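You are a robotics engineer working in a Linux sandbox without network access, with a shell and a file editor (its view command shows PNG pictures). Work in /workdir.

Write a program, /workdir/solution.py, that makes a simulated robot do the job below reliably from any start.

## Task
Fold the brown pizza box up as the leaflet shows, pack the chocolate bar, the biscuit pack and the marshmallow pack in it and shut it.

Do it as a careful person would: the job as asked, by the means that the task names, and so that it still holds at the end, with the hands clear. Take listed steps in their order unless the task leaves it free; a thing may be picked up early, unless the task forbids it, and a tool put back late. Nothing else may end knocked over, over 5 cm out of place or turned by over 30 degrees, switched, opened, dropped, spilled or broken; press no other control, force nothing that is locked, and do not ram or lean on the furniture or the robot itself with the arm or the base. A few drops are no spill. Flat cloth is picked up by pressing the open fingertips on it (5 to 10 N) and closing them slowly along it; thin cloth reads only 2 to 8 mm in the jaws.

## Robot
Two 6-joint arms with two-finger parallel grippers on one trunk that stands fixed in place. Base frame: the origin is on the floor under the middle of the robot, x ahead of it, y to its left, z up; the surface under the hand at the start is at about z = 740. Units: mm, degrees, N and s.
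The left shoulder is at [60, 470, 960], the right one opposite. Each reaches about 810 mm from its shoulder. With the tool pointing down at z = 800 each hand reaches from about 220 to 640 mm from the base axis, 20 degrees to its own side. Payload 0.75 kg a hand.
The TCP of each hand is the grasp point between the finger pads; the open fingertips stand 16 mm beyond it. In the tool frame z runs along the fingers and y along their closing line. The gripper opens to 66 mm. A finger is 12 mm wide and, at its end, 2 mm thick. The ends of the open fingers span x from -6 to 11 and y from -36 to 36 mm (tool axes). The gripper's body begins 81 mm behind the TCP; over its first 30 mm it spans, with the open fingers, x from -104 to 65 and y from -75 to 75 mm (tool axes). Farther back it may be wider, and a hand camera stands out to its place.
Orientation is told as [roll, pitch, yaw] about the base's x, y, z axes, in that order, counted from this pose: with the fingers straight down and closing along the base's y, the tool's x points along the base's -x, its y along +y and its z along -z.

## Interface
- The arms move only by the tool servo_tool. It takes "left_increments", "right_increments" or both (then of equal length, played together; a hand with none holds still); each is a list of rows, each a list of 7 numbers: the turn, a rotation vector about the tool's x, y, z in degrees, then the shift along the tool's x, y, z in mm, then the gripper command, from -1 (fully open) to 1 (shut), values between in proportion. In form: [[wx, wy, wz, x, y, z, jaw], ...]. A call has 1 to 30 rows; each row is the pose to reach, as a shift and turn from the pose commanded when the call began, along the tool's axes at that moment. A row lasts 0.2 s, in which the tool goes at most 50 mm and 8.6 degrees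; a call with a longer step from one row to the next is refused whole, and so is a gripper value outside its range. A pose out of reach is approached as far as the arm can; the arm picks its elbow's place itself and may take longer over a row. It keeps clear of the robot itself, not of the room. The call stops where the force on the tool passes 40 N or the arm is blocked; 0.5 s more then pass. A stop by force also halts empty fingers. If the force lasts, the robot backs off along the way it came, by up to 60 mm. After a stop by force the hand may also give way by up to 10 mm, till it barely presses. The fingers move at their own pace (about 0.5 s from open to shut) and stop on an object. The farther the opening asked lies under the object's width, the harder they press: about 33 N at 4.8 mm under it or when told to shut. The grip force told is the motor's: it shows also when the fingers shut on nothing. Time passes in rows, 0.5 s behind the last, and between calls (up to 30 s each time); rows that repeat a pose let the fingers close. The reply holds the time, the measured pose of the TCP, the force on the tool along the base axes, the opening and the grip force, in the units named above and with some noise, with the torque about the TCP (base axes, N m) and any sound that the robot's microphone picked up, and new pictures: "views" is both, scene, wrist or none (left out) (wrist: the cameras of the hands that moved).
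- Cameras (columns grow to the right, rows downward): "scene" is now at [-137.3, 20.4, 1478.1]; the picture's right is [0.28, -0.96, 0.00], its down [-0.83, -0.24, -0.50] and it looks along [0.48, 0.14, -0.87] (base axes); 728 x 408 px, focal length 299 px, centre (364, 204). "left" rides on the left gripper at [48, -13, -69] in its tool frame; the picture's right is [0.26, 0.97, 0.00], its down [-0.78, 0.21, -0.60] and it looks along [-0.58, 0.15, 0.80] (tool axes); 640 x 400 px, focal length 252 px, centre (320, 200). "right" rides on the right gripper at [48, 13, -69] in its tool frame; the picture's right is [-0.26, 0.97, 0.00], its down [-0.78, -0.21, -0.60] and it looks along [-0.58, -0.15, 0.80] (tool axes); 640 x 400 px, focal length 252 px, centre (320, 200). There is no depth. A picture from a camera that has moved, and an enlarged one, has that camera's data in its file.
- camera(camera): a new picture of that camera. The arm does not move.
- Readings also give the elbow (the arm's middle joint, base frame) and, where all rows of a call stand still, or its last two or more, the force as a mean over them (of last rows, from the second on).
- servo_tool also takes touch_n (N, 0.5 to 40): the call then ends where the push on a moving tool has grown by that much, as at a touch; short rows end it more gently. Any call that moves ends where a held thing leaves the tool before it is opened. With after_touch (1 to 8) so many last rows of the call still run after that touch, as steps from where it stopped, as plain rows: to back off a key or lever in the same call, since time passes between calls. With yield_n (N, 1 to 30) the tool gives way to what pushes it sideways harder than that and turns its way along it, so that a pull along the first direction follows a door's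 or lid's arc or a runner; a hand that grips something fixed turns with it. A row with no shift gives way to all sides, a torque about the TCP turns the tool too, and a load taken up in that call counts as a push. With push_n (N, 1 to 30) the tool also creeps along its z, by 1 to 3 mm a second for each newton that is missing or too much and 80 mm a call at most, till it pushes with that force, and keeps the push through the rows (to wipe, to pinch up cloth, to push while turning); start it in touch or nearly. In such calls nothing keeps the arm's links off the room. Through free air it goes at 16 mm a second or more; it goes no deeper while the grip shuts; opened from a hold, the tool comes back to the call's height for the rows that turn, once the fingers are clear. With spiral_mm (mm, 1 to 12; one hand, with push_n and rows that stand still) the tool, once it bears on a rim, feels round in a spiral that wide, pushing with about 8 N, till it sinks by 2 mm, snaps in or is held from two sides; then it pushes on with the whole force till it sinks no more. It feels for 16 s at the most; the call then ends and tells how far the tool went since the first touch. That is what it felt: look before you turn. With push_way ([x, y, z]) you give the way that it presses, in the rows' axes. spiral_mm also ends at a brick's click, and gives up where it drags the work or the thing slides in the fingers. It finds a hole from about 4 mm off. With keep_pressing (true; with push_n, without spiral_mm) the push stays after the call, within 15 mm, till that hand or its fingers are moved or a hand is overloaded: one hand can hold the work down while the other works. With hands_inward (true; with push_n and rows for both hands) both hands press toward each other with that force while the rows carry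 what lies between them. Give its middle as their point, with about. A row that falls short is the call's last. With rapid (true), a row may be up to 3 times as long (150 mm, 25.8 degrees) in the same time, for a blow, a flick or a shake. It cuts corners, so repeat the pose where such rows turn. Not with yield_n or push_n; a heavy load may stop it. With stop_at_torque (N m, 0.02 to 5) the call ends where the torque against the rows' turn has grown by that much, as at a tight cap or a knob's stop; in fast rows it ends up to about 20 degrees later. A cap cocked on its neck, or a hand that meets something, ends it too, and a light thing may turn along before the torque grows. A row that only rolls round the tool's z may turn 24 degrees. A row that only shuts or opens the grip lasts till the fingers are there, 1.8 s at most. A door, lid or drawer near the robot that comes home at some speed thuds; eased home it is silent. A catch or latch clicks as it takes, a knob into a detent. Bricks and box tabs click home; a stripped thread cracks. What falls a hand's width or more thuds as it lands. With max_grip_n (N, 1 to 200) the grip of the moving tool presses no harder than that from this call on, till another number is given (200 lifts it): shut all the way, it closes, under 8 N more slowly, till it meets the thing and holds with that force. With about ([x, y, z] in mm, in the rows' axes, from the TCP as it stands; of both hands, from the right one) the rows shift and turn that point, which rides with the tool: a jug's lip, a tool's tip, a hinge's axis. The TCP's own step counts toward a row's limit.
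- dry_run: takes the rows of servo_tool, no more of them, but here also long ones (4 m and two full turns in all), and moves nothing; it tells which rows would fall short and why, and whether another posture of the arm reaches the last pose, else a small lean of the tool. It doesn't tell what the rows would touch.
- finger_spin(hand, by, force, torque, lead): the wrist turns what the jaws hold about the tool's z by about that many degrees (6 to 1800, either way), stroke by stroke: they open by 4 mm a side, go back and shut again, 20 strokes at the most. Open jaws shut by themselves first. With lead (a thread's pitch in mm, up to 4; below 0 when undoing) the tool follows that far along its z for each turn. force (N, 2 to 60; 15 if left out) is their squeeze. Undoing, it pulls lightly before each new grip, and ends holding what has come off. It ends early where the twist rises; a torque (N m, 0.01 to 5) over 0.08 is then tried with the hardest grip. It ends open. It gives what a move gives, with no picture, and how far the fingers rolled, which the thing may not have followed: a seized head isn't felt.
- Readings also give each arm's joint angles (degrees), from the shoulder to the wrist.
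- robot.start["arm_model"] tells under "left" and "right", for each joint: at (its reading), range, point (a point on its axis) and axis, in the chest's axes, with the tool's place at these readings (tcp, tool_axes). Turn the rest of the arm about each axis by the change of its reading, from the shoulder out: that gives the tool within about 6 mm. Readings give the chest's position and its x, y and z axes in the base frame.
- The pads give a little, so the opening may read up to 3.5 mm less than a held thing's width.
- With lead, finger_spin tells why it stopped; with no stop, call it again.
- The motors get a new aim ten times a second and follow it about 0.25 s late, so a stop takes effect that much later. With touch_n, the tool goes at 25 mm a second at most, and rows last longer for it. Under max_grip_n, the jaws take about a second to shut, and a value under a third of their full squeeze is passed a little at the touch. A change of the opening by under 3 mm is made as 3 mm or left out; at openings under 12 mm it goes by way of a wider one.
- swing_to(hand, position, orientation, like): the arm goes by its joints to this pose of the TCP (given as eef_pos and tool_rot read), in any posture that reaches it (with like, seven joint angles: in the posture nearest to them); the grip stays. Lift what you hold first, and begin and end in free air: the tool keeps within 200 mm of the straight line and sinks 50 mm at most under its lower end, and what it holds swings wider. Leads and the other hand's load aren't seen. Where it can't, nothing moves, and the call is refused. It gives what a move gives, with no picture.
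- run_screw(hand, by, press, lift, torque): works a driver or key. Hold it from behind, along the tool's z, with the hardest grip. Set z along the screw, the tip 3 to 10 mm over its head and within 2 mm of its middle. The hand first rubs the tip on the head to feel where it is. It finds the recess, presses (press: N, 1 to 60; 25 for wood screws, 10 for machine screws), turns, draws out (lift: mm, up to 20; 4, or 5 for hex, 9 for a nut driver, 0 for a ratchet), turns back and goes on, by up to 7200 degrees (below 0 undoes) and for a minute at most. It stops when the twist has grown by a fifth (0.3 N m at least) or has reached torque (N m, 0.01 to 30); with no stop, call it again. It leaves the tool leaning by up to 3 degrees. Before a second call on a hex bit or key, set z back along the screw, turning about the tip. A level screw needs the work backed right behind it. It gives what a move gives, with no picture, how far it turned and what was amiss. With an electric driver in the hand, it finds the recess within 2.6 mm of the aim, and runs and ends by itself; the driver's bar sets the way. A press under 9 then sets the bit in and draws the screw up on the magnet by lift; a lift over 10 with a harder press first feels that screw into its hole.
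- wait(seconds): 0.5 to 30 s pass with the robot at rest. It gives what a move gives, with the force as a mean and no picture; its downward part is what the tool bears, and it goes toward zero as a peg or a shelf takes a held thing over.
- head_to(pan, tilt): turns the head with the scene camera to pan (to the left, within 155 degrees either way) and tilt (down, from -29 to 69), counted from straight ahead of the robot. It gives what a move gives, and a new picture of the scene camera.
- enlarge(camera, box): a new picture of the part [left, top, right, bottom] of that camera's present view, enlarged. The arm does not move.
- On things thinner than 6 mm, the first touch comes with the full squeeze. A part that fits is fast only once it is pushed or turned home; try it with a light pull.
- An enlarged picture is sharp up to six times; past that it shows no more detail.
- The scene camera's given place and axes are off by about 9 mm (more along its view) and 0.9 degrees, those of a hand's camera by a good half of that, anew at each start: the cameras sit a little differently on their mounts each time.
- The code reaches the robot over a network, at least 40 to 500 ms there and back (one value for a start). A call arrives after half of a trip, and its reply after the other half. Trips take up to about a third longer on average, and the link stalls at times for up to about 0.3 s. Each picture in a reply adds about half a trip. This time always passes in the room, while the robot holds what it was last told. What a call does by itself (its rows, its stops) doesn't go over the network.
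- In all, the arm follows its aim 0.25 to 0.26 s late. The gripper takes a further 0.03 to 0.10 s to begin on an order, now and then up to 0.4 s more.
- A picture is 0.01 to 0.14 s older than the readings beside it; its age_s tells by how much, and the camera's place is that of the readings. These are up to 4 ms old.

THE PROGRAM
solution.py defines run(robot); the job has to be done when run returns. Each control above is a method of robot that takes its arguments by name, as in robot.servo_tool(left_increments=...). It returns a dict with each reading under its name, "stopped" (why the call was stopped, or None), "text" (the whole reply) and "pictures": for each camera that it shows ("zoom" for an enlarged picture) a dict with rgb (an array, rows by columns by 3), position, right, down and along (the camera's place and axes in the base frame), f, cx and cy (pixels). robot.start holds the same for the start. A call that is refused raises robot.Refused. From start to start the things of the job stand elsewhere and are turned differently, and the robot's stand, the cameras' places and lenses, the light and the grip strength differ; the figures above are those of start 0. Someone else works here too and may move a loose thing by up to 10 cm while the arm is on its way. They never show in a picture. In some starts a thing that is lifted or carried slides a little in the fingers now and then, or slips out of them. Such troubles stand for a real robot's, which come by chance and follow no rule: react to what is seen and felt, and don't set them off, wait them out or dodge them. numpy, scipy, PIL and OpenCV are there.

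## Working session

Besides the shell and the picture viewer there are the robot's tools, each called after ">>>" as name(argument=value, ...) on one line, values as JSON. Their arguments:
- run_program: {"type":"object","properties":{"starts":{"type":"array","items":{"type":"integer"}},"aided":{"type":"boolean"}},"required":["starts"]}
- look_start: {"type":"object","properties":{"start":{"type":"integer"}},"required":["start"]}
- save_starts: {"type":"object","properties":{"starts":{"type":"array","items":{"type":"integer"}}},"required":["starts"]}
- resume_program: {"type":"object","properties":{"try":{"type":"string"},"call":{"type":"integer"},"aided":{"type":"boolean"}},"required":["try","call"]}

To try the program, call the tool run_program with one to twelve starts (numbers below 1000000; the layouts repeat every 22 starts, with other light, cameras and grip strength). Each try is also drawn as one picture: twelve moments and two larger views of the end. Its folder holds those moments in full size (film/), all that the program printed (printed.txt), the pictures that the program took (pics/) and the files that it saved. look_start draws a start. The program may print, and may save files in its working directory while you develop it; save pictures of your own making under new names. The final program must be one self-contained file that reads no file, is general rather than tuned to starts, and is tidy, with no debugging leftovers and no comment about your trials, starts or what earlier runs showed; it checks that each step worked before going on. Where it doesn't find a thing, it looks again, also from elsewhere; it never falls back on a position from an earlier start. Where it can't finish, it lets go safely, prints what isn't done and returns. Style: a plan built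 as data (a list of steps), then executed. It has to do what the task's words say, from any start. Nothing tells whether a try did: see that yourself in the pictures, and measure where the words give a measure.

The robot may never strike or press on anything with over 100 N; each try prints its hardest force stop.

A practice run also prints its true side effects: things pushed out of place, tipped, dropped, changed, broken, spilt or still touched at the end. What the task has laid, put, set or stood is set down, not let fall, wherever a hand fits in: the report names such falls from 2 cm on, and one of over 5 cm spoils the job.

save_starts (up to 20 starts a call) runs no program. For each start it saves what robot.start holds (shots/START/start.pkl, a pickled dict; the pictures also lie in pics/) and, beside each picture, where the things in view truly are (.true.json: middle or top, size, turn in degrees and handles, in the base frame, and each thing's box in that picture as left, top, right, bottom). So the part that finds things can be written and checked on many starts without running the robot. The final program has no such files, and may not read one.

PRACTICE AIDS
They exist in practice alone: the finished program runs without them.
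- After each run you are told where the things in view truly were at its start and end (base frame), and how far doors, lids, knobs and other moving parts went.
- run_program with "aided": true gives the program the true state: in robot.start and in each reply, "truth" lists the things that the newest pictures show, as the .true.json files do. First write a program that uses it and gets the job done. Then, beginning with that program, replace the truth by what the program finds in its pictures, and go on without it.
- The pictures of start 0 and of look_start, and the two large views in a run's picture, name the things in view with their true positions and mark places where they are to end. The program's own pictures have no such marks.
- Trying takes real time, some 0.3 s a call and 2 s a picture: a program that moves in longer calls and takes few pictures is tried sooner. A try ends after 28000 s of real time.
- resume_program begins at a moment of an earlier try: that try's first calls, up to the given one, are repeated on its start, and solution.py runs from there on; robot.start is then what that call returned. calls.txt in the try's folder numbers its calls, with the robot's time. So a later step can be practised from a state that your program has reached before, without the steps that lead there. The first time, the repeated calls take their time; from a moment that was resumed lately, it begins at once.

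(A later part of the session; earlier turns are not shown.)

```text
truly, at the start (base frame, mm): brown pizza box middle [389.0, -4.0, 741.0], turned 165.0 degrees; chocolate bar middle [344.0, 293.0, 748.0], turned 112.0 degrees; brown pizza box inside top [388.0, -6.0, 743.0], turned 165.0 degrees; biscuit pack middle [452.0, 337.0, 751.0], turned -85.0 degrees; marshmallow pack middle [551.0, 293.0, 751.0], turned 95.0 degrees; brown pizza box right side middle [276.0, 27.0, 741.0], turned to -0.0 degrees (shut 90.0, open 0.0); brown pizza box right back ear middle [244.0, -91.0, 741.0], turned to 0.0 degrees (shut 90.0, open 0.0); brown pizza box right front ear middle [308.0, 145.0, 741.0], turned to -0.0 degrees (shut 90.0, open 0.0); brown pizza box inner wall middle [436.0, 169.0, 741.0], turned to 0.0 degrees (shut 90.0, open 0.0); brown pizza box back wall middle [357.0, -122.0, 741.0], turned to -0.0 degrees (shut 90.0, open 0.0); brown pizza box wall top middle [428.0, 142.0, 741.0], turned to -0.0 degrees (shut 90.0, open 0.0); brown pizza box front wall middle [421.0, 114.0, 741.0], turned to -0.0 degrees (shut 90.0, open 0.0); brown pizza box right lid wing middle [222.0, -210.0, 741.0], turned to 0.0 degrees (shut 90.0, open 0.0); brown pizza box left side middle [502.0, -35.0, 741.0], turned to 0.0 degrees (shut 90.0, open 0.0); brown pizza box lid middle [326.0, -235.0, 741.0], turned to -0.0 degrees (shut 90.0, open 0.0); brown pizza box left back ear middle [470.0, -152.0, 741.0], turned to 0.0 degrees (shut 90.0, open 0.0)
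truly, at the end (base frame, mm): brown pizza box middle [433.0, -38.0, 741.0], turned 179.0 degrees; chocolate bar middle [483.0, -47.0, 751.0], turned -91.0 degrees; biscuit pack middle [442.0, -44.0, 754.0], turned -91.0 degrees; marshmallow pack middle [391.0, -36.0, 754.0], turned 89.0 degrees; brown pizza box right back ear middle [368.0, -130.0, 767.0], turned to 89.4 degrees (shut 90.0, open 0.0); brown pizza box wall top middle [434.0, 56.0, 792.0], turned to 92.3 degrees (shut 90.0, open 0.0); brown pizza box back wall middle [431.0, -136.0, 767.0], turned to 87.6 degrees (shut 90.0, open 0.0); brown pizza box front wall middle [434.0, 59.0, 767.0], turned to 89.4 degrees (shut 90.0, open 0.0); brown pizza box inner wall middle [434.0, 52.0, 767.0], turned to 86.9 degrees (shut 90.0, open 0.0); brown pizza box lid flap middle [434.0, 47.0, 770.0], turned to 86.9 degrees (shut 90.0, open 0.0)
truly, parts that move: brown pizza box right side turns from 90 (shut) to 0 (open) degrees: -0 at the start, -0 to 160.6 on the way, 89.4 at the end; brown pizza box right back ear turns from 90 (shut) to 0 (open) degrees: 0 at the start, -72.7 to 151.5 on the way, 89.4 at the end; brown pizza box right front ear turns from 90 (shut) to 0 (open) degrees: -0 at the start, -72.3 to 148.7 on the way, 89.6 at the end; brown pizza box inner wall turns from 90 (shut) to 0 (open) degrees: 0 at the start, -0.1 to 126.2 on the way, 86.9 at the end; brown pizza box back wall turns from 90 (shut) to 0 (open) degrees: -0 at the start, -2.3 to 90.5 on the way, 87.6 at the end; brown pizza box wall top turns from 90 (shut) to 0 (open) degrees: -0 at the start, -1.4 to 93.9 on the way, 92.3 at the end; brown pizza box front wall turns from 90 (shut) to 0 (open) degrees: -0 at the start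, -0.1 to 90.6 on the way, 89.4 at the end; brown pizza box right lid wing turns from 90 (shut) to 0 (open) degrees: 0 at the start, 0 to 165.1 on the way, 97.3 at the end
The box is folded, packed and shut.

start 359: the program ran to its end; ended at 1292 s after 504 calls; force stops 0; side effects: none; picture: runs/108_start359/film.png
truly, at the start (base frame, mm): brown pizza box middle [466.0, -68.0, 741.0], turned -179.0 degrees; chocolate bar middle [562.0, 355.0, 748.0], turned 2.0 degrees; brown pizza box inside top [466.0, -70.0, 743.0], turned -179.0 degrees; biscuit pack middle [369.0, 295.0, 751.0], turned -180.0 degrees; marshmallow pack middle [568.0, 227.0, 751.0], turned -14.0 degrees; brown pizza box right side middle [349.0, -70.0, 741.0], turned to 0.0 degrees (shut 90.0, open 0.0); brown pizza box right front ear middle [347.0, 52.0, 741.0], turned to -0.0 degrees (shut 90.0, open 0.0); brown pizza box inner wall middle [463.0, 112.0, 741.0], turned to 0.0 degrees (shut 90.0, open 0.0); brown pizza box right back ear middle [352.0, -192.0, 741.0], turned to 0.0 degrees (shut 90.0, open 0.0); brown pizza box wall top middle [464.0, 83.0, 741.0], turned to -0.0 degrees (shut 90.0, open 0.0); brown pizza box front wall middle [464.0, 54.0, 741.0], turned to -0.0 degrees (shut 90.0, open 0.0); brown pizza box back wall middle [469.0, -190.0, 741.0], turned to -0.0 degrees (shut 90.0, open 0.0); brown pizza box right lid wing middle [364.0, -313.0, 741.0], turned to 0.0 degrees (shut 90.0, open 0.0); brown pizza box left front ear middle [581.0, 57.0, 741.0], turned to -0.0 degrees (shut 90.0, open 0.0); brown pizza box left side middle [584.0, -66.0, 741.0], turned to 0.0 degrees (shut 90.0, open 0.0)
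truly, at the end (base frame, mm): brown pizza box middle [430.0, -41.0, 741.0], turned -179.0 degrees; chocolate bar middle [481.0, -42.0, 751.0], turned -89.0 degrees; biscuit pack middle [440.0, -48.0, 754.0], turned -89.0 degrees; marshmallow pack middle [387.0, -46.0, 754.0], turned -89.0 degrees; brown pizza box right back ear middle [368.0, -135.0, 767.0], turned to 89.4 degrees (shut 90.0, open 0.0); brown pizza box back wall middle [432.0, -138.0, 767.0], turned to 87.5 degrees (shut 90.0, open 0.0); brown pizza box wall top middle [429.0, 53.0, 793.0], turned to 87.8 degrees (shut 90.0, open 0.0); brown pizza box front wall middle [429.0, 56.0, 767.0], turned to 89.4 degrees (shut 90.0, open 0.0); brown pizza box inner wall middle [429.0, 49.0, 768.0], turned to 91.4 degrees (shut 90.0, open 0.0); brown pizza box lid flap middle [429.0, 44.0, 772.0], turned to 87.4 degrees (shut 90.0, open 0.0); brown pizza box left back ear middle [495.0, -133.0, 767.0], turned to 89.4 degrees (shut 90.0, open 0.0)
truly, parts that move: brown pizza box right side turns from 90 (shut) to 0 (open) degrees: 0 at the start, 0 to 159.3 on the way, 89.1 at the end; brown pizza box right front ear turns from 90 (shut) to 0 (open) degrees: -0 at the start, -67.4 to 149.5 on the way, 89.6 at the end; brown pizza box inner wall turns from 90 (shut) to 0 (open) degrees: 0 at the start, 0 to 122.7 on the way, 91.4 at the end; brown pizza box right back ear turns from 90 (shut) to 0 (open) degrees: 0 at the start, -67.8 to 151.2 on the way, 89.4 at the end; brown pizza box wall top turns from 90 (shut) to 0 (open) degrees: -0 at the start, -1.2 to 89.3 on the way, 87.8 at the end; brown pizza box front wall turns from 90 (shut) to 0 (open) degrees: -0 at the start, -0.1 to 90.6 on the way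, 89.4 at the end; brown pizza box back wall turns from 90 (shut) to 0 (open) degrees: -0 at the start, -2.4 to 90.5 on the way, 87.5 at the end; brown pizza box right lid wing turns from 90 (shut) to 0 (open) degrees: 0 at the start, 0 to 161.6 on the way, 95.4 at the end
The box is folded, packed and shut.

start 360: the program ran to its end; ended at 1522 s after 569 calls; force stops 0; side effects: none; picture: runs/108_start360/film.png
truly, at the start (base frame, mm): brown pizza box middle [353.0, -161.0, 741.0], turned 155.0 degrees; chocolate bar middle [606.0, 248.0, 748.0], turned -171.0 degrees; brown pizza box inside top [352.0, -163.0, 743.0], turned 155.0 degrees; biscuit pack middle [466.0, 71.0, 751.0], turned -35.0 degrees; marshmallow pack middle [650.0, 111.0, 751.0], turned -110.0 degrees; brown pizza box inner wall middle [428.0, 2.0, 741.0], turned to -0.0 degrees (shut 90.0, open 0.0); brown pizza box right front ear middle [298.0, -1.0, 741.0], turned to -0.0 degrees (shut 90.0, open 0.0); brown pizza box wall top middle [416.0, -24.0, 741.0], turned to -0.0 degrees (shut 90.0, open 0.0); brown pizza box front wall middle [404.0, -50.0, 741.0], turned to -0.0 degrees (shut 90.0, open 0.0); brown pizza box right side middle [247.0, -112.0, 741.0], turned to 0.0 degrees (shut 90.0, open 0.0); brown pizza box back wall middle [302.0, -272.0, 741.0], turned to -0.0 degrees (shut 90.0, open 0.0); brown pizza box left side middle [460.0, -210.0, 741.0], turned to 0.0 degrees (shut 90.0, open 0.0); brown pizza box left front ear middle [511.0, -99.0, 741.0], turned to -0.0 degrees (shut 90.0, open 0.0); brown pizza box left back ear middle [408.0, -321.0, 741.0], turned to 0.0 degrees (shut 90.0, open 0.0); brown pizza box lid middle [253.0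, -379.0, 741.0], turned to 0.0 degrees (shut 90.0, open 0.0); brown pizza box left lid wing middle [349.0, -427.0, 741.0], turned to 0.0 degrees (shut 90.0, open 0.0)
truly, at the end (base frame, mm): brown pizza box middle [434.0, -20.0, 741.0], turned 178.0 degrees; chocolate bar middle [480.0, -28.0, 751.0], turned 89.0 degrees; brown pizza box inside top [434.0, -22.0, 743.0], turned 178.0 degrees; biscuit pack middle [439.0, -26.0, 754.0], turned -91.0 degrees; marshmallow pack middle [389.0, -22.0, 754.0], turned -92.0 degrees; box leaflet middle [628.0, -396.0, 873.0], turned -133.0 degrees; brown pizza box wall top middle [438.0, 74.0, 793.0], turned to 88.1 degrees (shut 90.0, open 0.0); brown pizza box right back ear middle [368.0, -111.0, 767.0], turned to 89.5 degrees (shut 90.0, open 0.0); brown pizza box front wall middle [438.0, 77.0, 767.0], turned to 89.4 degrees (shut 90.0, open 0.0); brown pizza box inner wall middle [438.0, 70.0, 768.0], turned to 91.1 degrees (shut 90.0, open 0.0); brown pizza box back wall middle [431.0, -118.0, 767.0], turned to 87.6 degrees (shut 90.0, open 0.0); brown pizza box lid flap middle [437.0, 65.0, 769.0], turned to 86.7 degrees (shut 90.0, open 0.0)
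truly, parts that move: brown pizza box inner wall turns from 90 (shut) to 0 (open) degrees: -0 at the start, -0 to 122.4 on the way, 91.1 at the end; brown pizza box right front ear turns from 90 (shut) to 0 (open) degrees: -0 at the start, -73.5 to 151 on the way, 89.6 at the end; brown pizza box wall top turns from 90 (shut) to 0 (open) degrees: -0 at the start, -0.5 to 89.7 on the way, 88.1 at the end; brown pizza box front wall turns from 90 (shut) to 0 (open) degrees: -0 at the start, -0.2 to 90.6 on the way, 89.4 at the end; brown pizza box right side turns from 90 (shut) to 0 (open) degrees: 0 at the start, 0 to 161 on the way, 89.1 at the end; brown pizza box back wall turns from 90 (shut) to 0 (open) degrees: -0 at the start, -2.3 to 90.5 on the way, 87.6 at the end; brown pizza box left side turns from 90 (shut) to 0 (open) degrees: 0 at the start, 0 to 162.2 on the way, 89.4 at the end; brown pizza box left front ear turns from 90 (shut) to 0 (open) degrees: -0 at the start, -77.3 to 154.3 on the way, 89.6 at the end
The box is folded, packed and shut.

start 361: the program ran to its end; ended at 1257 s after 512 calls; force stops 0; side effects: none; picture: runs/108_start361/film.png
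truly, at the start (base frame, mm): brown pizza box middle [386.0, -5.0, 741.0], turned 172.0 degrees; chocolate bar middle [321.0, 344.0, 748.0], turned -156.0 degrees; brown pizza box inside top [386.0, -6.0, 743.0], turned 172.0 degrees; biscuit pack middle [450.0, 285.0, 751.0], turned -88.0 degrees; marshmallow pack middle [565.0, 338.0, 751.0], turned 79.0 degrees; brown pizza box right side middle [270.0, 11.0, 741.0], turned to -0.0 degrees (shut 90.0, open 0.0); brown pizza box inner wall middle [411.0, 173.0, 741.0], turned to 0.0 degrees (shut 90.0, open 0.0); brown pizza box wall top middle [407.0, 145.0, 741.0], turned to -0.0 degrees (shut 90.0, open 0.0); brown pizza box right back ear middle [254.0, -109.0, 741.0], turned to 0.0 degrees (shut 90.0, open 0.0); brown pizza box right front ear middle [287.0, 133.0, 741.0], turned to -0.0 degrees (shut 90.0, open 0.0); brown pizza box back wall middle [370.0, -126.0, 741.0], turned to -0.0 degrees (shut 90.0, open 0.0); brown pizza box front wall middle [403.0, 117.0, 741.0], turned to -0.0 degrees (shut 90.0, open 0.0); brown pizza box left side middle [502.0, -20.0, 741.0], turned to 0.0 degrees (shut 90.0, open 0.0); brown pizza box right lid wing middle [247.0, -230.0, 741.0], turned to 0.0 degrees (shut 90.0, open 0.0); brown pizza box left front ear middle [519.0, 101.0, 741.0], turned to -0.0 degrees (shut 90.0, open 0.0); brown pizza box left back ear middle [486.0, -141.0, 741.0], turned to 0.0 degrees (shut 90.0, open 0.0)
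truly, at the end (base frame, mm): brown pizza box middle [421.0, -47.0, 741.0], turned -178.0 degrees; chocolate bar middle [475.0, -49.0, 751.0], turned -86.0 degrees; marshmallow pack middle [376.0, -55.0, 754.0], turned -88.0 degrees; brown pizza box right back ear middle [361.0, -142.0, 767.0], turned to 89.4 degrees (shut 90.0, open 0.0); brown pizza box back wall middle [424.0, -144.0, 767.0], turned to 87.5 degrees (shut 90.0, open 0.0); brown pizza box wall top middle [417.0, 47.0, 793.0], turned to 87.3 degrees (shut 90.0, open 0.0); brown pizza box front wall middle [417.0, 50.0, 767.0], turned to 89.4 degrees (shut 90.0, open 0.0); brown pizza box inner wall middle [417.0, 43.0, 768.0], turned to 91.9 degrees (shut 90.0, open 0.0); brown pizza box lid flap middle [417.0, 39.0, 772.0], turned to 87.3 degrees (shut 90.0, open 0.0); brown pizza box left back ear middle [487.0, -138.0, 767.0], turned to 89.4 degrees (shut 90.0, open 0.0); brown pizza box right lid wing middle [335.0, -53.0, 773.0], turned to 94.3 degrees (shut 90.0, open 0.0)
truly, parts that move: brown pizza box right side turns from 90 (shut) to 0 (open) degrees: -0 at the start, -0 to 159 on the way, 89 at the end; brown pizza box inner wall turns from 90 (shut) to 0 (open) degrees: 0 at the start, 0 to 125 on the way, 91.9 at the end; brown pizza box wall top turns from 90 (shut) to 0 (open) degrees: -0 at the start, -1.1 to 88.9 on the way, 87.3 at the end; brown pizza box right back ear turns from 90 (shut) to 0 (open) degrees: 0 at the start, -67.5 to 150.4 on the way, 89.4 at the end; brown pizza box right front ear turns from 90 (shut) to 0 (open) degrees: -0 at the start, -67.1 to 149.5 on the way, 89.6 at the end; brown pizza box back wall turns from 90 (shut) to 0 (open) degrees: -0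 at the start, -2.2 to 90.5 on the way, 87.5 at the end; brown pizza box front wall turns from 90 (shut) to 0 (open) degrees: -0 at the start, -0.1 to 90.5 on the way, 89.4 at the end; brown pizza box left side turns from 90 (shut) to 0 (open) degrees: 0 at the start, 0 to 159.5 on the way, 89.7 at the end
The box is folded, packed and shut.

start 362: the program ran to its end; ended at 1271 s after 529 calls; force stops 0; side effects: none; picture: runs/108_start362/film.png
truly, at the start (base frame, mm): brown pizza box middle [385.0, -90.0, 741.0], turned -157.0 degrees; chocolate bar middle [309.0, 230.0, 748.0], turned -4.0 degrees; brown pizza box inside top [386.0, -92.0, 743.0], turned -157.0 degrees; biscuit pack middle [371.0, 362.0, 751.0], turned -153.0 degrees; marshmallow pack middle [451.0, 258.0, 751.0], turned -4.0 degrees; brown pizza box right front ear middle [229.0, -24.0, 741.0], turned to -0.0 degrees (shut 90.0, open 0.0); brown pizza box front wall middle [337.0, 22.0, 741.0], turned to -0.0 degrees (shut 90.0, open 0.0); brown pizza box wall top middle [326.0, 49.0, 741.0], turned to -0.0 degrees (shut 90.0, open 0.0); brown pizza box inner wall middle [314.0, 75.0, 741.0], turned to 0.0 degrees (shut 90.0, open 0.0); brown pizza box right side middle [277.0, -136.0, 741.0], turned to 0.0 degrees (shut 90.0, open 0.0); brown pizza box left front ear middle [445.0, 68.0, 741.0], turned to -0.0 degrees (shut 90.0, open 0.0); brown pizza box left side middle [493.0, -44.0, 741.0], turned to 0.0 degrees (shut 90.0, open 0.0); brown pizza box right back ear middle [325.0, -248.0, 741.0], turned to 0.0 degrees (shut 90.0, open 0.0); brown pizza box back wall middle [433.0, -203.0, 741.0], turned to -0.0 degrees (shut 90.0, open 0.0); brown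 pizza box left back ear middle [540.0, -156.0, 741.0], turned to 0.0 degrees (shut 90.0, open 0.0)
truly, at the end (base frame, mm): brown pizza box middle [430.0, -47.0, 741.0], turned 178.0 degrees; chocolate bar middle [484.0, -54.0, 751.0], turned 89.0 degrees; biscuit pack middle [439.0, -55.0, 754.0], turned -93.0 degrees; marshmallow pack middle [386.0, -51.0, 754.0], turned 88.0 degrees; brown pizza box wall top middle [434.0, 46.0, 793.0], turned to 87.6 degrees (shut 90.0, open 0.0); brown pizza box back wall middle [426.0, -145.0, 767.0], turned to 87.6 degrees (shut 90.0, open 0.0); brown pizza box front wall middle [434.0, 49.0, 767.0], turned to 89.4 degrees (shut 90.0, open 0.0); brown pizza box inner wall middle [433.0, 42.0, 768.0], turned to 91.6 degrees (shut 90.0, open 0.0); brown pizza box lid flap middle [433.0, 38.0, 770.0], turned to 86.9 degrees (shut 90.0, open 0.0)
truly, parts that move: brown pizza box right front ear turns from 90 (shut) to 0 (open) degrees: -0 at the start, -68.7 to 149.1 on the way, 89.6 at the end; brown pizza box front wall turns from 90 (shut) to 0 (open) degrees: -0 at the start, -0.1 to 90.6 on the way, 89.4 at the end; brown pizza box wall top turns from 90 (shut) to 0 (open) degrees: -0 at the start, -0 to 89.3 on the way, 87.6 at the end; brown pizza box inner wall turns from 90 (shut) to 0 (open) degrees: 0 at the start, -0.1 to 121.9 on the way, 91.6 at the end; brown pizza box right side turns from 90 (shut) to 0 (open) degrees: 0 at the start, 0 to 159.6 on the way, 89 at the end; brown pizza box left front ear turns from 90 (shut) to 0 (open) degrees: -0 at the start, -78.1 to 152.7 on the way, 89.6 at the end; brown pizza box left side turns from 90 (shut) to 0 (open) degrees: 0 at the start, 0 to 162.4 on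 the way, 89.5 at the end; brown pizza box right back ear turns from 90 (shut) to 0 (open) degrees: 0 at the start, -69.1 to 150.9 on the way, 89.4 at the end
The box is folded, packed and shut.

start 363: the program ran to its end; ended at 1298 s after 536 calls; force stops 0; side effects: none; picture: runs/108_start363/film.png
truly, at the start (base frame, mm): brown pizza box middle [438.0, -28.0, 741.0], turned 166.0 degrees; chocolate bar middle [262.0, 233.0, 748.0], turned -74.0 degrees; brown pizza box inside top [438.0, -30.0, 743.0], turned 166.0 degrees; biscuit pack middle [394.0, 261.0, 751.0], turned -110.0 degrees; marshmallow pack middle [570.0, 267.0, 751.0], turned 161.0 degrees; brown pizza box right back ear middle [295.0, -117.0, 741.0], turned to 0.0 degrees (shut 90.0, open 0.0); brown pizza box right side middle [325.0, 1.0, 741.0], turned to 0.0 degrees (shut 90.0, open 0.0); brown pizza box back wall middle [408.0, -147.0, 741.0], turned to -0.0 degrees (shut 90.0, open 0.0); brown pizza box right front ear middle [356.0, 120.0, 741.0], turned to -0.0 degrees (shut 90.0, open 0.0); brown pizza box right lid wing middle [274.0, -236.0, 741.0], turned to 0.0 degrees (shut 90.0, open 0.0); brown pizza box lid middle [379.0, -260.0, 741.0], turned to -0.0 degrees (shut 90.0, open 0.0); brown pizza box inner wall middle [483.0, 146.0, 741.0], turned to 0.0 degrees (shut 90.0, open 0.0); brown pizza box left back ear middle [521.0, -175.0, 741.0], turned to 0.0 degrees (shut 90.0, open 0.0); brown pizza box left side middle [552.0, -57.0, 741.0], turned to 0.0 degrees (shut 90.0, open 0.0); brown pizza box wall top middle [476.0, 118.0, 741.0], turned to 0.0 degrees (shut 90.0, open 0.0); brown pizza box front wall middle [469.0, 90.0, 741.0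], turned to -0.0 degrees (shut 90.0, open 0.0)
truly, at the end (base frame, mm): brown pizza box middle [425.0, -38.0, 741.0], turned -180.0 degrees; chocolate bar middle [476.0, -41.0, 751.0], turned 92.0 degrees; marshmallow pack middle [380.0, -43.0, 754.0], turned 91.0 degrees; brown pizza box wall top middle [424.0, 56.0, 793.0], turned to 88.6 degrees (shut 90.0, open 0.0); brown pizza box back wall middle [425.0, -135.0, 767.0], turned to 87.6 degrees (shut 90.0, open 0.0); brown pizza box front wall middle [424.0, 59.0, 767.0], turned to 89.4 degrees (shut 90.0, open 0.0); brown pizza box inner wall middle [424.0, 52.0, 768.0], turned to 90.6 degrees (shut 90.0, open 0.0); brown pizza box lid flap middle [424.0, 48.0, 770.0], turned to 86.8 degrees (shut 90.0, open 0.0); brown pizza box left back ear middle [489.0, -131.0, 767.0], turned to 89.4 degrees (shut 90.0, open 0.0)
truly, parts that move: brown pizza box right back ear turns from 90 (shut) to 0 (open) degrees: 0 at the start, -62.1 to 151.1 on the way, 89.4 at the end; brown pizza box right side turns from 90 (shut) to 0 (open) degrees: 0 at the start, 0 to 157.8 on the way, 89.1 at the end; brown pizza box back wall turns from 90 (shut) to 0 (open) degrees: -0 at the start, -2.3 to 90.5 on the way, 87.6 at the end; brown pizza box right front ear turns from 90 (shut) to 0 (open) degrees: -0 at the start, -61.8 to 147.5 on the way, 89.6 at the end; brown pizza box right lid wing turns from 90 (shut) to 0 (open) degrees: 0 at the start, 0 to 160.7 on the way, 95.7 at the end; brown pizza box lid turns from 90 (shut) to 0 (open) degrees: -0 at the start, -5.7 to 92.9 on the way, 92.9 at the end; brown pizza box inner wall turns from 90 (shut) to 0 (open) degrees: 0 at the start, 0 to 122.4 on the way,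 90.6 at the end; brown pizza box left back ear turns from 90 (shut) to 0 (open) degrees: 0 at the start, -65.9 to 153.5 on the way, 89.4 at the end
The box is folded, packed and shut.
```

```bash
cd /workdir && ls runs/108_start353 runs/108_start353/film && python3 -c "
from PIL import Image
print(Image.open('runs/108_start353/film.png').size)" && cat runs/108_start353/printed.txt | tail -5
```

```text
runs/108_start353:
calls.txt
film
film.png
pics
printed.txt
solution.py

runs/108_start353/film:
00_0s.png
01_34s.png
02_87s.png
03_127s.png
04_182s.png
05_293s.png
06_416s.png
07_648s.png
08_768s.png
09_904s.png
10_1097s.png
11_1244s.png
(1280, 1000)
The box is folded, packed and shut.
```

View /workdir/runs/108_start353/film.png

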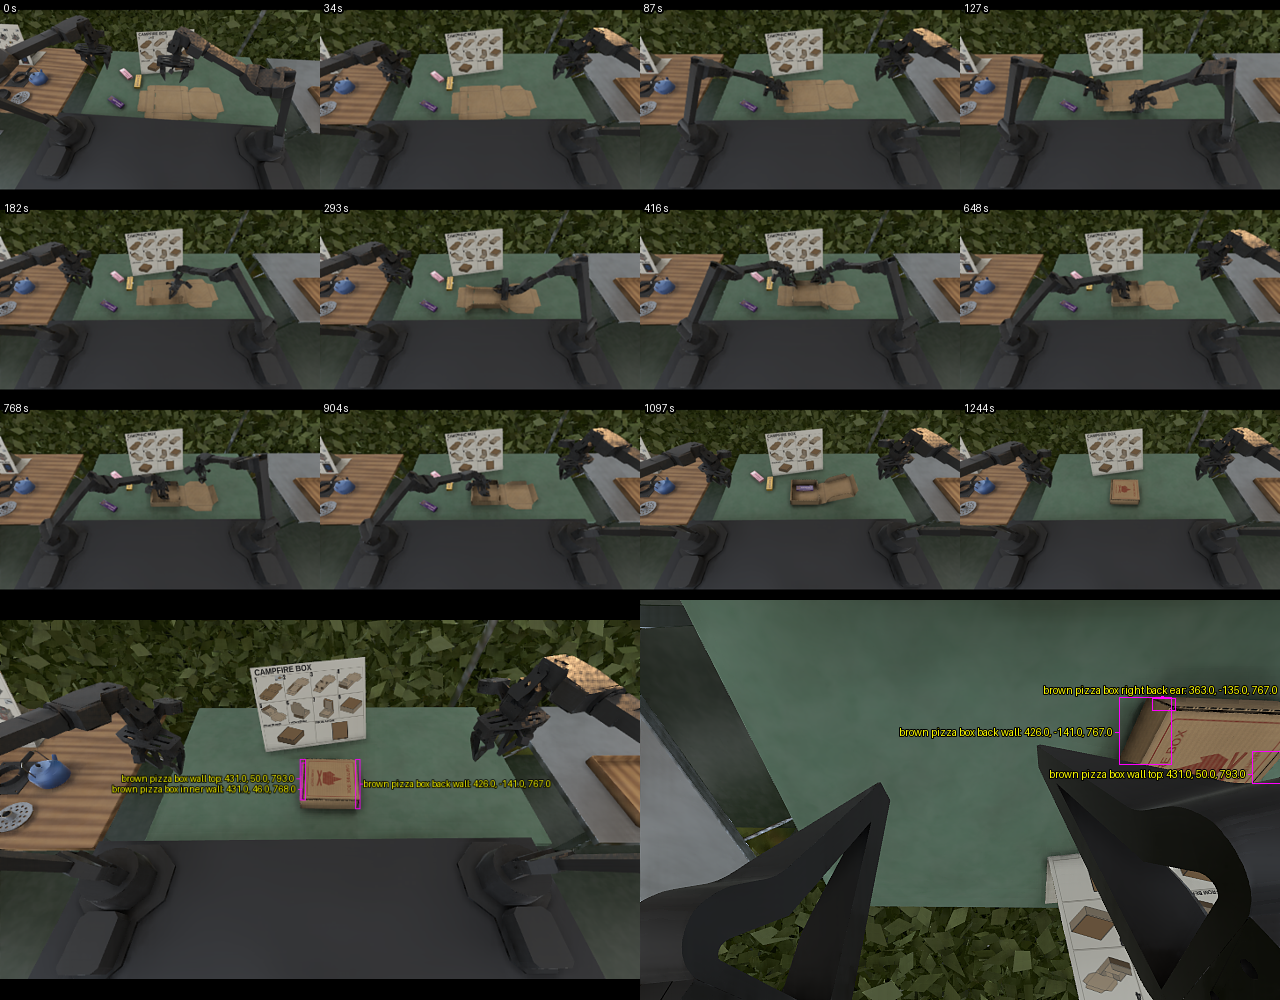

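```bash
cd /workdir && ls runs/108_start353/pics | tail -30; ls runs/108_start353/pics | wc -l; tail -60 runs/108_start353/calls.txt | cut -c1-110
```

```text
490_zoom.json
490_zoom.png
491_scene.json
491_scene.png
492_left.json
492_left.png
493_left.json
493_left.png
497_left.json
497_left.png
498_zoom.json
498_zoom.png
502_zoom.json
502_zoom.png
504_zoom.json
504_zoom.png
510_zoom.json
510_zoom.png
515_zoom.json
515_zoom.png
518_zoom.json
518_zoom.png
520_zoom.json
520_zoom.png
522_zoom.json
522_zoom.png
524_zoom.json
524_zoom.png
535_zoom.json
535_zoom.png
326
422 1083.3 s enlarge
423 1087.5 s servo_tool
424 1090.0 s servo_tool
425 1095.5 s servo_tool
426 1095.7 s enlarge
427 1097.1 s head_to
428 1102.4 s servo_tool
429 1104.0 s servo_tool
430 1105.9 s servo_tool
431 1110.4 s servo_tool
432 1116.0 s servo_tool
433 1116.3 s enlarge
434 1120.8 s servo_tool
435 1123.4 s servo_tool
436 1128.7 s servo_tool
437 1128.9 s enlarge
438 1130.3 s head_to
439 1135.7 s servo_tool
440 1137.3 s servo_tool
441 1139.2 s servo_tool
442 1143.5 s servo_tool
443 1150.5 s servo_tool
444 1151.8 s servo_tool
445 1152.1 s enlarge
446 1156.2 s servo_tool
447 1158.9 s servo_tool
448 1164.3 s servo_tool
449 1164.5 s enlarge
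450 1169.5 s servo_tool
451 1169.7 s enlarge
452 1171.5 s servo_tool
453 1177.2 s servo_tool
454 1183.9 s servo_tool
455 1186.8 s servo_tool
456 1188.7 s servo_tool
457 1188.9 s enlarge
458 1191.2 s servo_tool
459 1193.6 s servo_tool
460 1197.0 s servo_tool
461 1197.2 s enlarge
462 1199.1 s servo_tool
463 1202.9 s servo_tool
464 1203.0 s enlarge
465 1207.2 s servo_tool
466 1207.3 s enlarge
467 1211.8 s servo_tool
468 1212.0 s enlarge
469 1215.3 s servo_tool
470 1215.6 s enlarge
471 1217.9 s servo_tool
472 1220.0 s servo_tool
473 1222.2 s servo_tool
474 1224.9 s servo_tool
475 1227.4 s servo_tool
476 1228.9 s servo_tool
477 1234.7 s servo_tool
478 1237.4 s servo_tool
479 1238.3 s servo_tool
480 1243.9 s servo_tool
481 1244.1 s enlarge
```

```bash
cd /workdir && cat > dev/ends.py <<'E'
import sys,glob,cv2,numpy as np
run=sys.argv[1]; tiles=[]
for d in sorted(glob.glob(f'runs/{run}_start*')):
    z=sorted(glob.glob(d+'/pics/*_zoom.png'),key=lambda f:int(f.split('/')[-1].split('_')[0]))
    row=[]
    for f in (z[-8],z[-1]):
        im=cv2.imread(f); h,w=im.shape[:2]
        im=cv2.resize(im,(320,180),interpolation=cv2.INTER_AREA); row.append(im)
    t=np.hstack(row); cv2.putText(t,d.split('start')[-1],(4,16),0,.55,(0,255,255),2); tiles.append(t)
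while len(tiles)%2: tiles.append(tiles[0]*0)
cv2.imwrite('tmp/ends.png',np.vstack([np.hstack(tiles[i:i+2]) for i in range(0,len(tiles),2)]))
E
python3 dev/ends.py 108
```

```text
(no output)
```

View /workdir/tmp/ends.png

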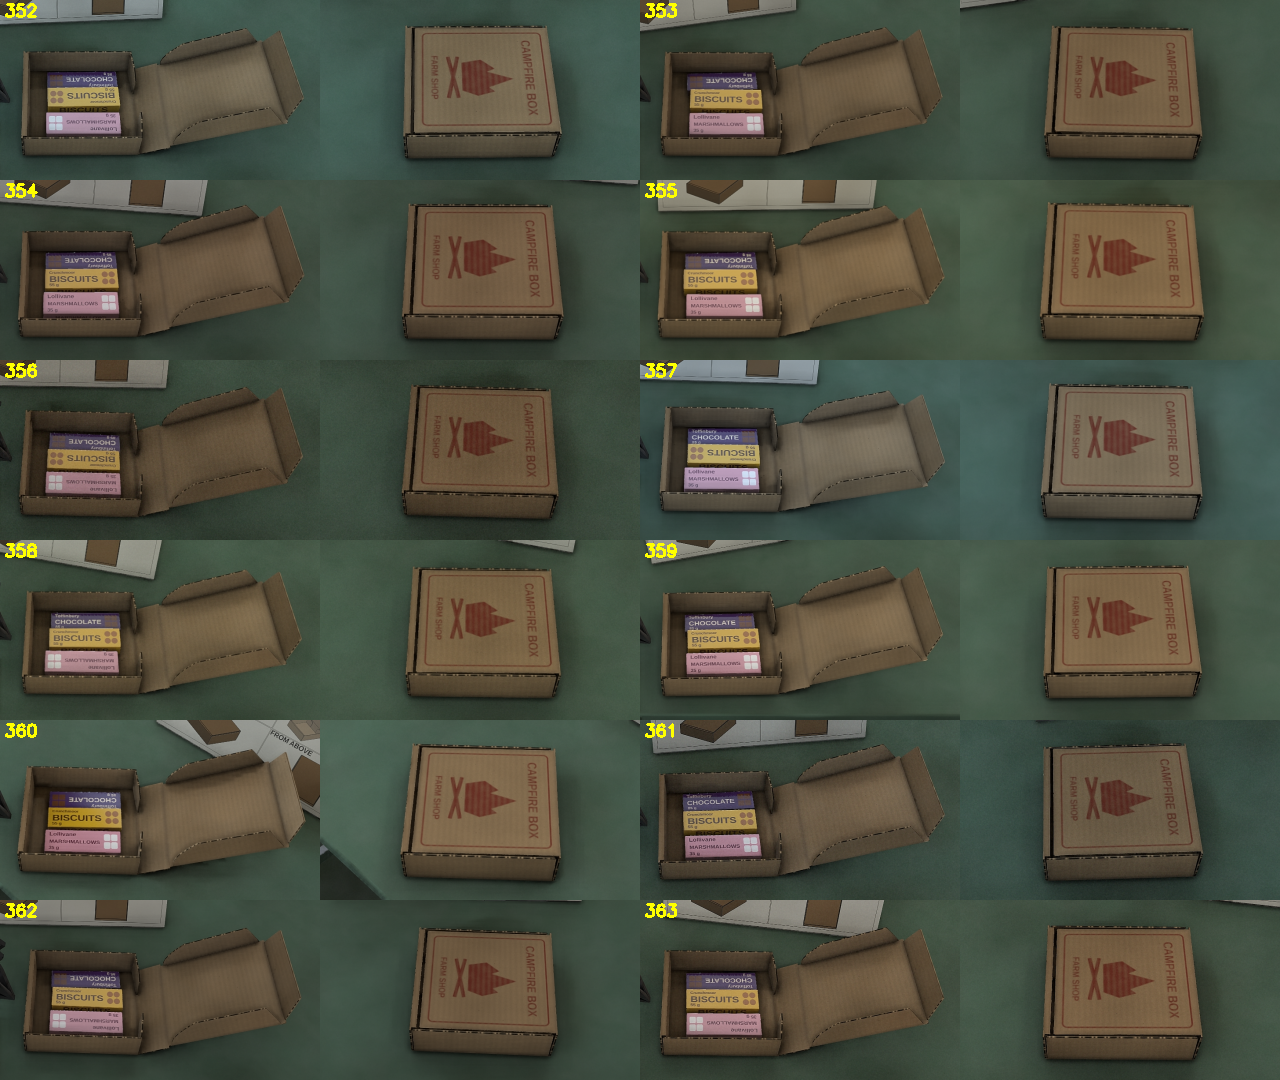

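>>> run_program(starts=[364,365,366,367,368,369,370,371,372,373,382,404], aided=false)

```text
start 364: the program ran to its end; ended at 1600 s after 639 calls; force stops 1, the hardest at 40 N; side effects: none; picture: runs/109_start364/film.png
truly, at the start (base frame, mm): brown pizza box middle [370.0, -39.0, 741.0], turned -173.0 degrees; chocolate bar middle [311.0, 282.0, 748.0], turned -68.0 degrees; brown pizza box inside top [370.0, -41.0, 743.0], turned -173.0 degrees; biscuit pack middle [531.0, 270.0, 751.0], turned 97.0 degrees; marshmallow pack middle [622.0, 261.0, 751.0], turned -104.0 degrees; brown pizza box right side middle [253.0, -54.0, 741.0], turned to -0.0 degrees (shut 90.0, open 0.0); brown pizza box back wall middle [385.0, -160.0, 741.0], turned to -0.0 degrees (shut 90.0, open 0.0); brown pizza box front wall middle [354.0, 82.0, 741.0], turned to -0.0 degrees (shut 90.0, open 0.0); brown pizza box left side middle [486.0, -24.0, 741.0], turned to 0.0 degrees (shut 90.0, open 0.0); brown pizza box right back ear middle [269.0, -174.0, 741.0], turned to 0.0 degrees (shut 90.0, open 0.0); brown pizza box wall top middle [351.0, 111.0, 741.0], turned to -0.0 degrees (shut 90.0, open 0.0); brown pizza box right front ear middle [238.0, 68.0, 741.0], turned to -0.0 degrees (shut 90.0, open 0.0); brown pizza box left back ear middle [501.0, -145.0, 741.0], turned to 0.0 degrees (shut 90.0, open 0.0); brown pizza box left front ear middle [470.0, 98.0, 741.0], turned to -0.0 degrees (shut 90.0, open 0.0); brown pizza box inner wall middle [347.0, 139.0, 741.0], turned to 0.0 degrees (shut 90.0, open 0.0); brown pizza box lid middle [400.0, -276.0, 741.0], turned to -0.0 degrees (shut 90.0, open 0.0)
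truly, at the end (base frame, mm): brown pizza box middle [433.0, -38.0, 741.0], turned 178.0 degrees; chocolate bar middle [485.0, -45.0, 751.0], turned 89.0 degrees; brown pizza box inside top [433.0, -40.0, 743.0], turned 178.0 degrees; biscuit pack middle [443.0, -42.0, 754.0], turned 88.0 degrees; marshmallow pack middle [389.0, -36.0, 754.0], turned -92.0 degrees; brown pizza box wall top middle [437.0, 56.0, 793.0], turned to 87.4 degrees (shut 90.0, open 0.0); brown pizza box back wall middle [430.0, -136.0, 767.0], turned to 87.6 degrees (shut 90.0, open 0.0); brown pizza box front wall middle [437.0, 59.0, 767.0], turned to 89.4 degrees (shut 90.0, open 0.0); brown pizza box inner wall middle [437.0, 52.0, 768.0], turned to 91.8 degrees (shut 90.0, open 0.0); brown pizza box lid flap middle [436.0, 47.0, 770.0], turned to 86.8 degrees (shut 90.0, open 0.0)
truly, parts that move: brown pizza box right side turns from 90 (shut) to 0 (open) degrees: -0 at the start, -0 to 160.9 on the way, 89.5 at the end; brown pizza box back wall turns from 90 (shut) to 0 (open) degrees: -0 at the start, -2.2 to 90.5 on the way, 87.6 at the end; brown pizza box front wall turns from 90 (shut) to 0 (open) degrees: -0 at the start, -0.2 to 90.6 on the way, 89.4 at the end; brown pizza box left side turns from 90 (shut) to 0 (open) degrees: 0 at the start, 0 to 161.8 on the way, 89.3 at the end; brown pizza box right back ear turns from 90 (shut) to 0 (open) degrees: 0 at the start, -73.5 to 152 on the way, 89.4 at the end; brown pizza box wall top turns from 90 (shut) to 0 (open) degrees: -0 at the start, -0.6 to 88.9 on the way, 87.4 at the end; brown pizza box right front ear turns from 90 (shut) to 0 (open) degrees: -0 at the start, -73.1 to 149.2 on the way, 89.6 at the end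; brown pizza box left back ear turns from 90 (shut) to 0 (open) degrees: 0 at the start, -76.1 to 152.7 on the way, 89.4 at the end
stand the left side up: a move ended early: right hand out of reach, approached as far as the arm can: row 5 (row 5: joint 4 at its end (1 is at the shoulder); short by 9.0 mm and 2.0 degrees)
crease the back wall and fold the flap: a move ended early: stopped in row 9 (left hand): the force on the tool passed its limit at 40 N (the readings are from after the stop); the commanded pose is now the measured one
The box is folded, packed and shut.

start 365: the program ran to its end; ended at 1465 s after 568 calls; force stops 0; side effects: none; picture: runs/109_start365/film.png
truly, at the start (base frame, mm): brown pizza box middle [470.0, -28.0, 741.0], turned -162.0 degrees; chocolate bar middle [381.0, 236.0, 748.0], turned -177.0 degrees; brown pizza box inside top [471.0, -30.0, 743.0], turned -162.0 degrees; biscuit pack middle [485.0, 260.0, 751.0], turned -92.0 degrees; marshmallow pack middle [606.0, 256.0, 751.0], turned -36.0 degrees; brown pizza box right front ear middle [321.0, 53.0, 741.0], turned to -0.0 degrees (shut 90.0, open 0.0); brown pizza box right side middle [359.0, -64.0, 741.0], turned to 0.0 degrees (shut 90.0, open 0.0); brown pizza box inner wall middle [415.0, 143.0, 741.0], turned to 0.0 degrees (shut 90.0, open 0.0); brown pizza box wall top middle [424.0, 116.0, 741.0], turned to 0.0 degrees (shut 90.0, open 0.0); brown pizza box front wall middle [433.0, 88.0, 741.0], turned to -0.0 degrees (shut 90.0, open 0.0); brown pizza box right back ear middle [396.0, -180.0, 741.0], turned to 0.0 degrees (shut 90.0, open 0.0); brown pizza box left front ear middle [544.0, 125.0, 741.0], turned to -0.0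 degrees (shut 90.0, open 0.0); brown pizza box back wall middle [508.0, -144.0, 741.0], turned to -0.0 degrees (shut 90.0, open 0.0); brown pizza box left side middle [582.0, 8.0, 741.0], turned to 0.0 degrees (shut 90.0, open 0.0); brown pizza box right lid wing middle [443.0, -292.0, 741.0], turned to 0.0 degrees (shut 90.0, open 0.0)
truly, at the end (base frame, mm): brown pizza box middle [430.0, -38.0, 741.0], turned 178.0 degrees; chocolate bar middle [480.0, -48.0, 751.0], turned -91.0 degrees; marshmallow pack middle [387.0, -40.0, 754.0], turned -92.0 degrees; brown pizza box back wall middle [426.0, -136.0, 767.0], turned to 87.5 degrees (shut 90.0, open 0.0); brown pizza box wall top middle [433.0, 55.0, 793.0], turned to 89.2 degrees (shut 90.0, open 0.0); brown pizza box front wall middle [433.0, 59.0, 767.0], turned to 89.4 degrees (shut 90.0, open 0.0); brown pizza box inner wall middle [433.0, 51.0, 767.0], turned to 90.0 degrees (shut 90.0, open 0.0); brown pizza box lid flap middle [433.0, 47.0, 771.0], turned to 87.1 degrees (shut 90.0, open 0.0); brown pizza box left back ear middle [490.0, -134.0, 767.0], turned to 89.4 degrees (shut 90.0, open 0.0)
truly, parts that move: brown pizza box right front ear turns from 90 (shut) to 0 (open) degrees: -0 at the start, -70.8 to 148.4 on the way, 89.6 at the end; brown pizza box right side turns from 90 (shut) to 0 (open) degrees: 0 at the start, 0 to 160.1 on the way, 89.2 at the end; brown pizza box inner wall turns from 90 (shut) to 0 (open) degrees: 0 at the start, 0 to 122.2 on the way, 90 at the end; brown pizza box wall top turns from 90 (shut) to 0 (open) degrees: 0 at the start, -1.3 to 90.9 on the way, 89.2 at the end; brown pizza box front wall turns from 90 (shut) to 0 (open) degrees: -0 at the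 start, -0.2 to 90.6 on the way, 89.4 at the end; brown pizza box right back ear turns from 90 (shut) to 0 (open) degrees: 0 at the start, -71.2 to 150.1 on the way, 89.5 at the end; brown pizza box left front ear turns from 90 (shut) to 0 (open) degrees: -0 at the start, -74.5 to 153 on the way, 89.6 at the end; brown pizza box back wall turns from 90 (shut) to 0 (open) degrees: -0 at the start, -2.3 to 90.5 on the way, 87.5 at the end
The box is folded, packed and shut.

start 366: the program ran to its end; ended at 1198 s after 479 calls; force stops 0; side effects: none; picture: runs/109_start366/film.png
truly, at the start (base frame, mm): brown pizza box middle [388.0, -53.0, 741.0], turned -176.0 degrees; chocolate bar middle [351.0, 333.0, 748.0], turned -100.0 degrees; brown pizza box inside top [388.0, -54.0, 743.0], turned -176.0 degrees; biscuit pack middle [461.0, 275.0, 751.0], turned -115.0 degrees; marshmallow pack middle [577.0, 292.0, 751.0], turned 71.0 degrees; brown pizza box right side middle [271.0, -61.0, 741.0], turned to 0.0 degrees (shut 90.0, open 0.0); brown pizza box front wall middle [379.0, 69.0, 741.0], turned to -0.0 degrees (shut 90.0, open 0.0); brown pizza box right front ear middle [262.0, 61.0, 741.0], turned to -0.0 degrees (shut 90.0, open 0.0); brown pizza box wall top middle [376.0, 98.0, 741.0], turned to -0.0 degrees (shut 90.0, open 0.0); brown pizza box back wall middle [397.0, -174.0, 741.0], turned to -0.0 degrees (shut 90.0, open 0.0); brown pizza box left side middle [505.0, -44.0, 741.0], turned to 0.0 degrees (shut 90.0, open 0.0); brown pizza box inner wall middle [374.0, 127.0, 741.0], turned to 0.0 degrees (shut 90.0, open 0.0); brown pizza box right back ear middle [280.0, -183.0, 741.0], turned to 0.0 degrees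 (shut 90.0, open 0.0); brown pizza box left front ear middle [495.0, 78.0, 741.0], turned to -0.0 degrees (shut 90.0, open 0.0); brown pizza box left back ear middle [514.0, -165.0, 741.0], turned to 0.0 degrees (shut 90.0, open 0.0); brown pizza box lid middle [406.0, -291.0, 741.0], turned to -0.0 degrees (shut 90.0, open 0.0)
truly, at the end (base frame, mm): brown pizza box middle [425.0, -33.0, 741.0], turned -180.0 degrees; chocolate bar middle [480.0, -36.0, 751.0], turned -88.0 degrees; marshmallow pack middle [380.0, -35.0, 754.0], turned -89.0 degrees; brown pizza box right back ear middle [362.0, -127.0, 767.0], turned to 89.4 degrees (shut 90.0, open 0.0); brown pizza box wall top middle [424.0, 60.0, 793.0], turned to 88.9 degrees (shut 90.0, open 0.0); brown pizza box back wall middle [426.0, -131.0, 767.0], turned to 87.5 degrees (shut 90.0, open 0.0); brown pizza box front wall middle [424.0, 64.0, 767.0], turned to 89.4 degrees (shut 90.0, open 0.0); brown pizza box inner wall middle [424.0, 56.0, 768.0], turned to 90.3 degrees (shut 90.0, open 0.0); brown pizza box lid flap middle [424.0, 52.0, 771.0], turned to 87.2 degrees (shut 90.0, open 0.0); brown pizza box left back ear middle [489.0, -126.0, 767.0], turned to 89.4 degrees (shut 90.0, open 0.0)
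truly, parts that move: brown pizza box right side turns from 90 (shut) to 0 (open) degrees: 0 at the start, 0 to 161.1 on the way, 89.1 at the end; brown pizza box front wall turns from 90 (shut) to 0 (open) degrees: -0 at the start, -0.1 to 90.6 on the way, 89.4 at the end; brown pizza box right front ear turns from 90 (shut) to 0 (open) degrees: -0 at the start, -73.9 to 148.5 on the way, 89.6 at the end; brown pizza box wall top turns from 90 (shut) to 0 (open) degrees: -0 at the start, -1.3 to 90.4 on the way, 88.9 at the end; brown pizza box back wall turns from 90 (shut) to 0 (open) degrees: -0 at the start, -2.3 to 90.5 on the way, 87.5 at the end; brown pizza box left side turns from 90 (shut) to 0 (open) degrees: 0 at the start, 0 to 161 on the way, 89.5 at the end; brown pizza box inner wall turns from 90 (shut) to 0 (open) degrees: 0 at the start, 0 to 121.9 on the way, 90.3 at the end; brown pizza box right back ear turns from 90 (shut) to 0 (open) degrees: 0 at the start, -74.3 to 150.9 on the way, 89.4 at the end
The box is folded, packed and shut.

start 367: the program ran to its end; ended at 1257 s after 488 calls; force stops 0; side effects: none; picture: runs/109_start367/film.png
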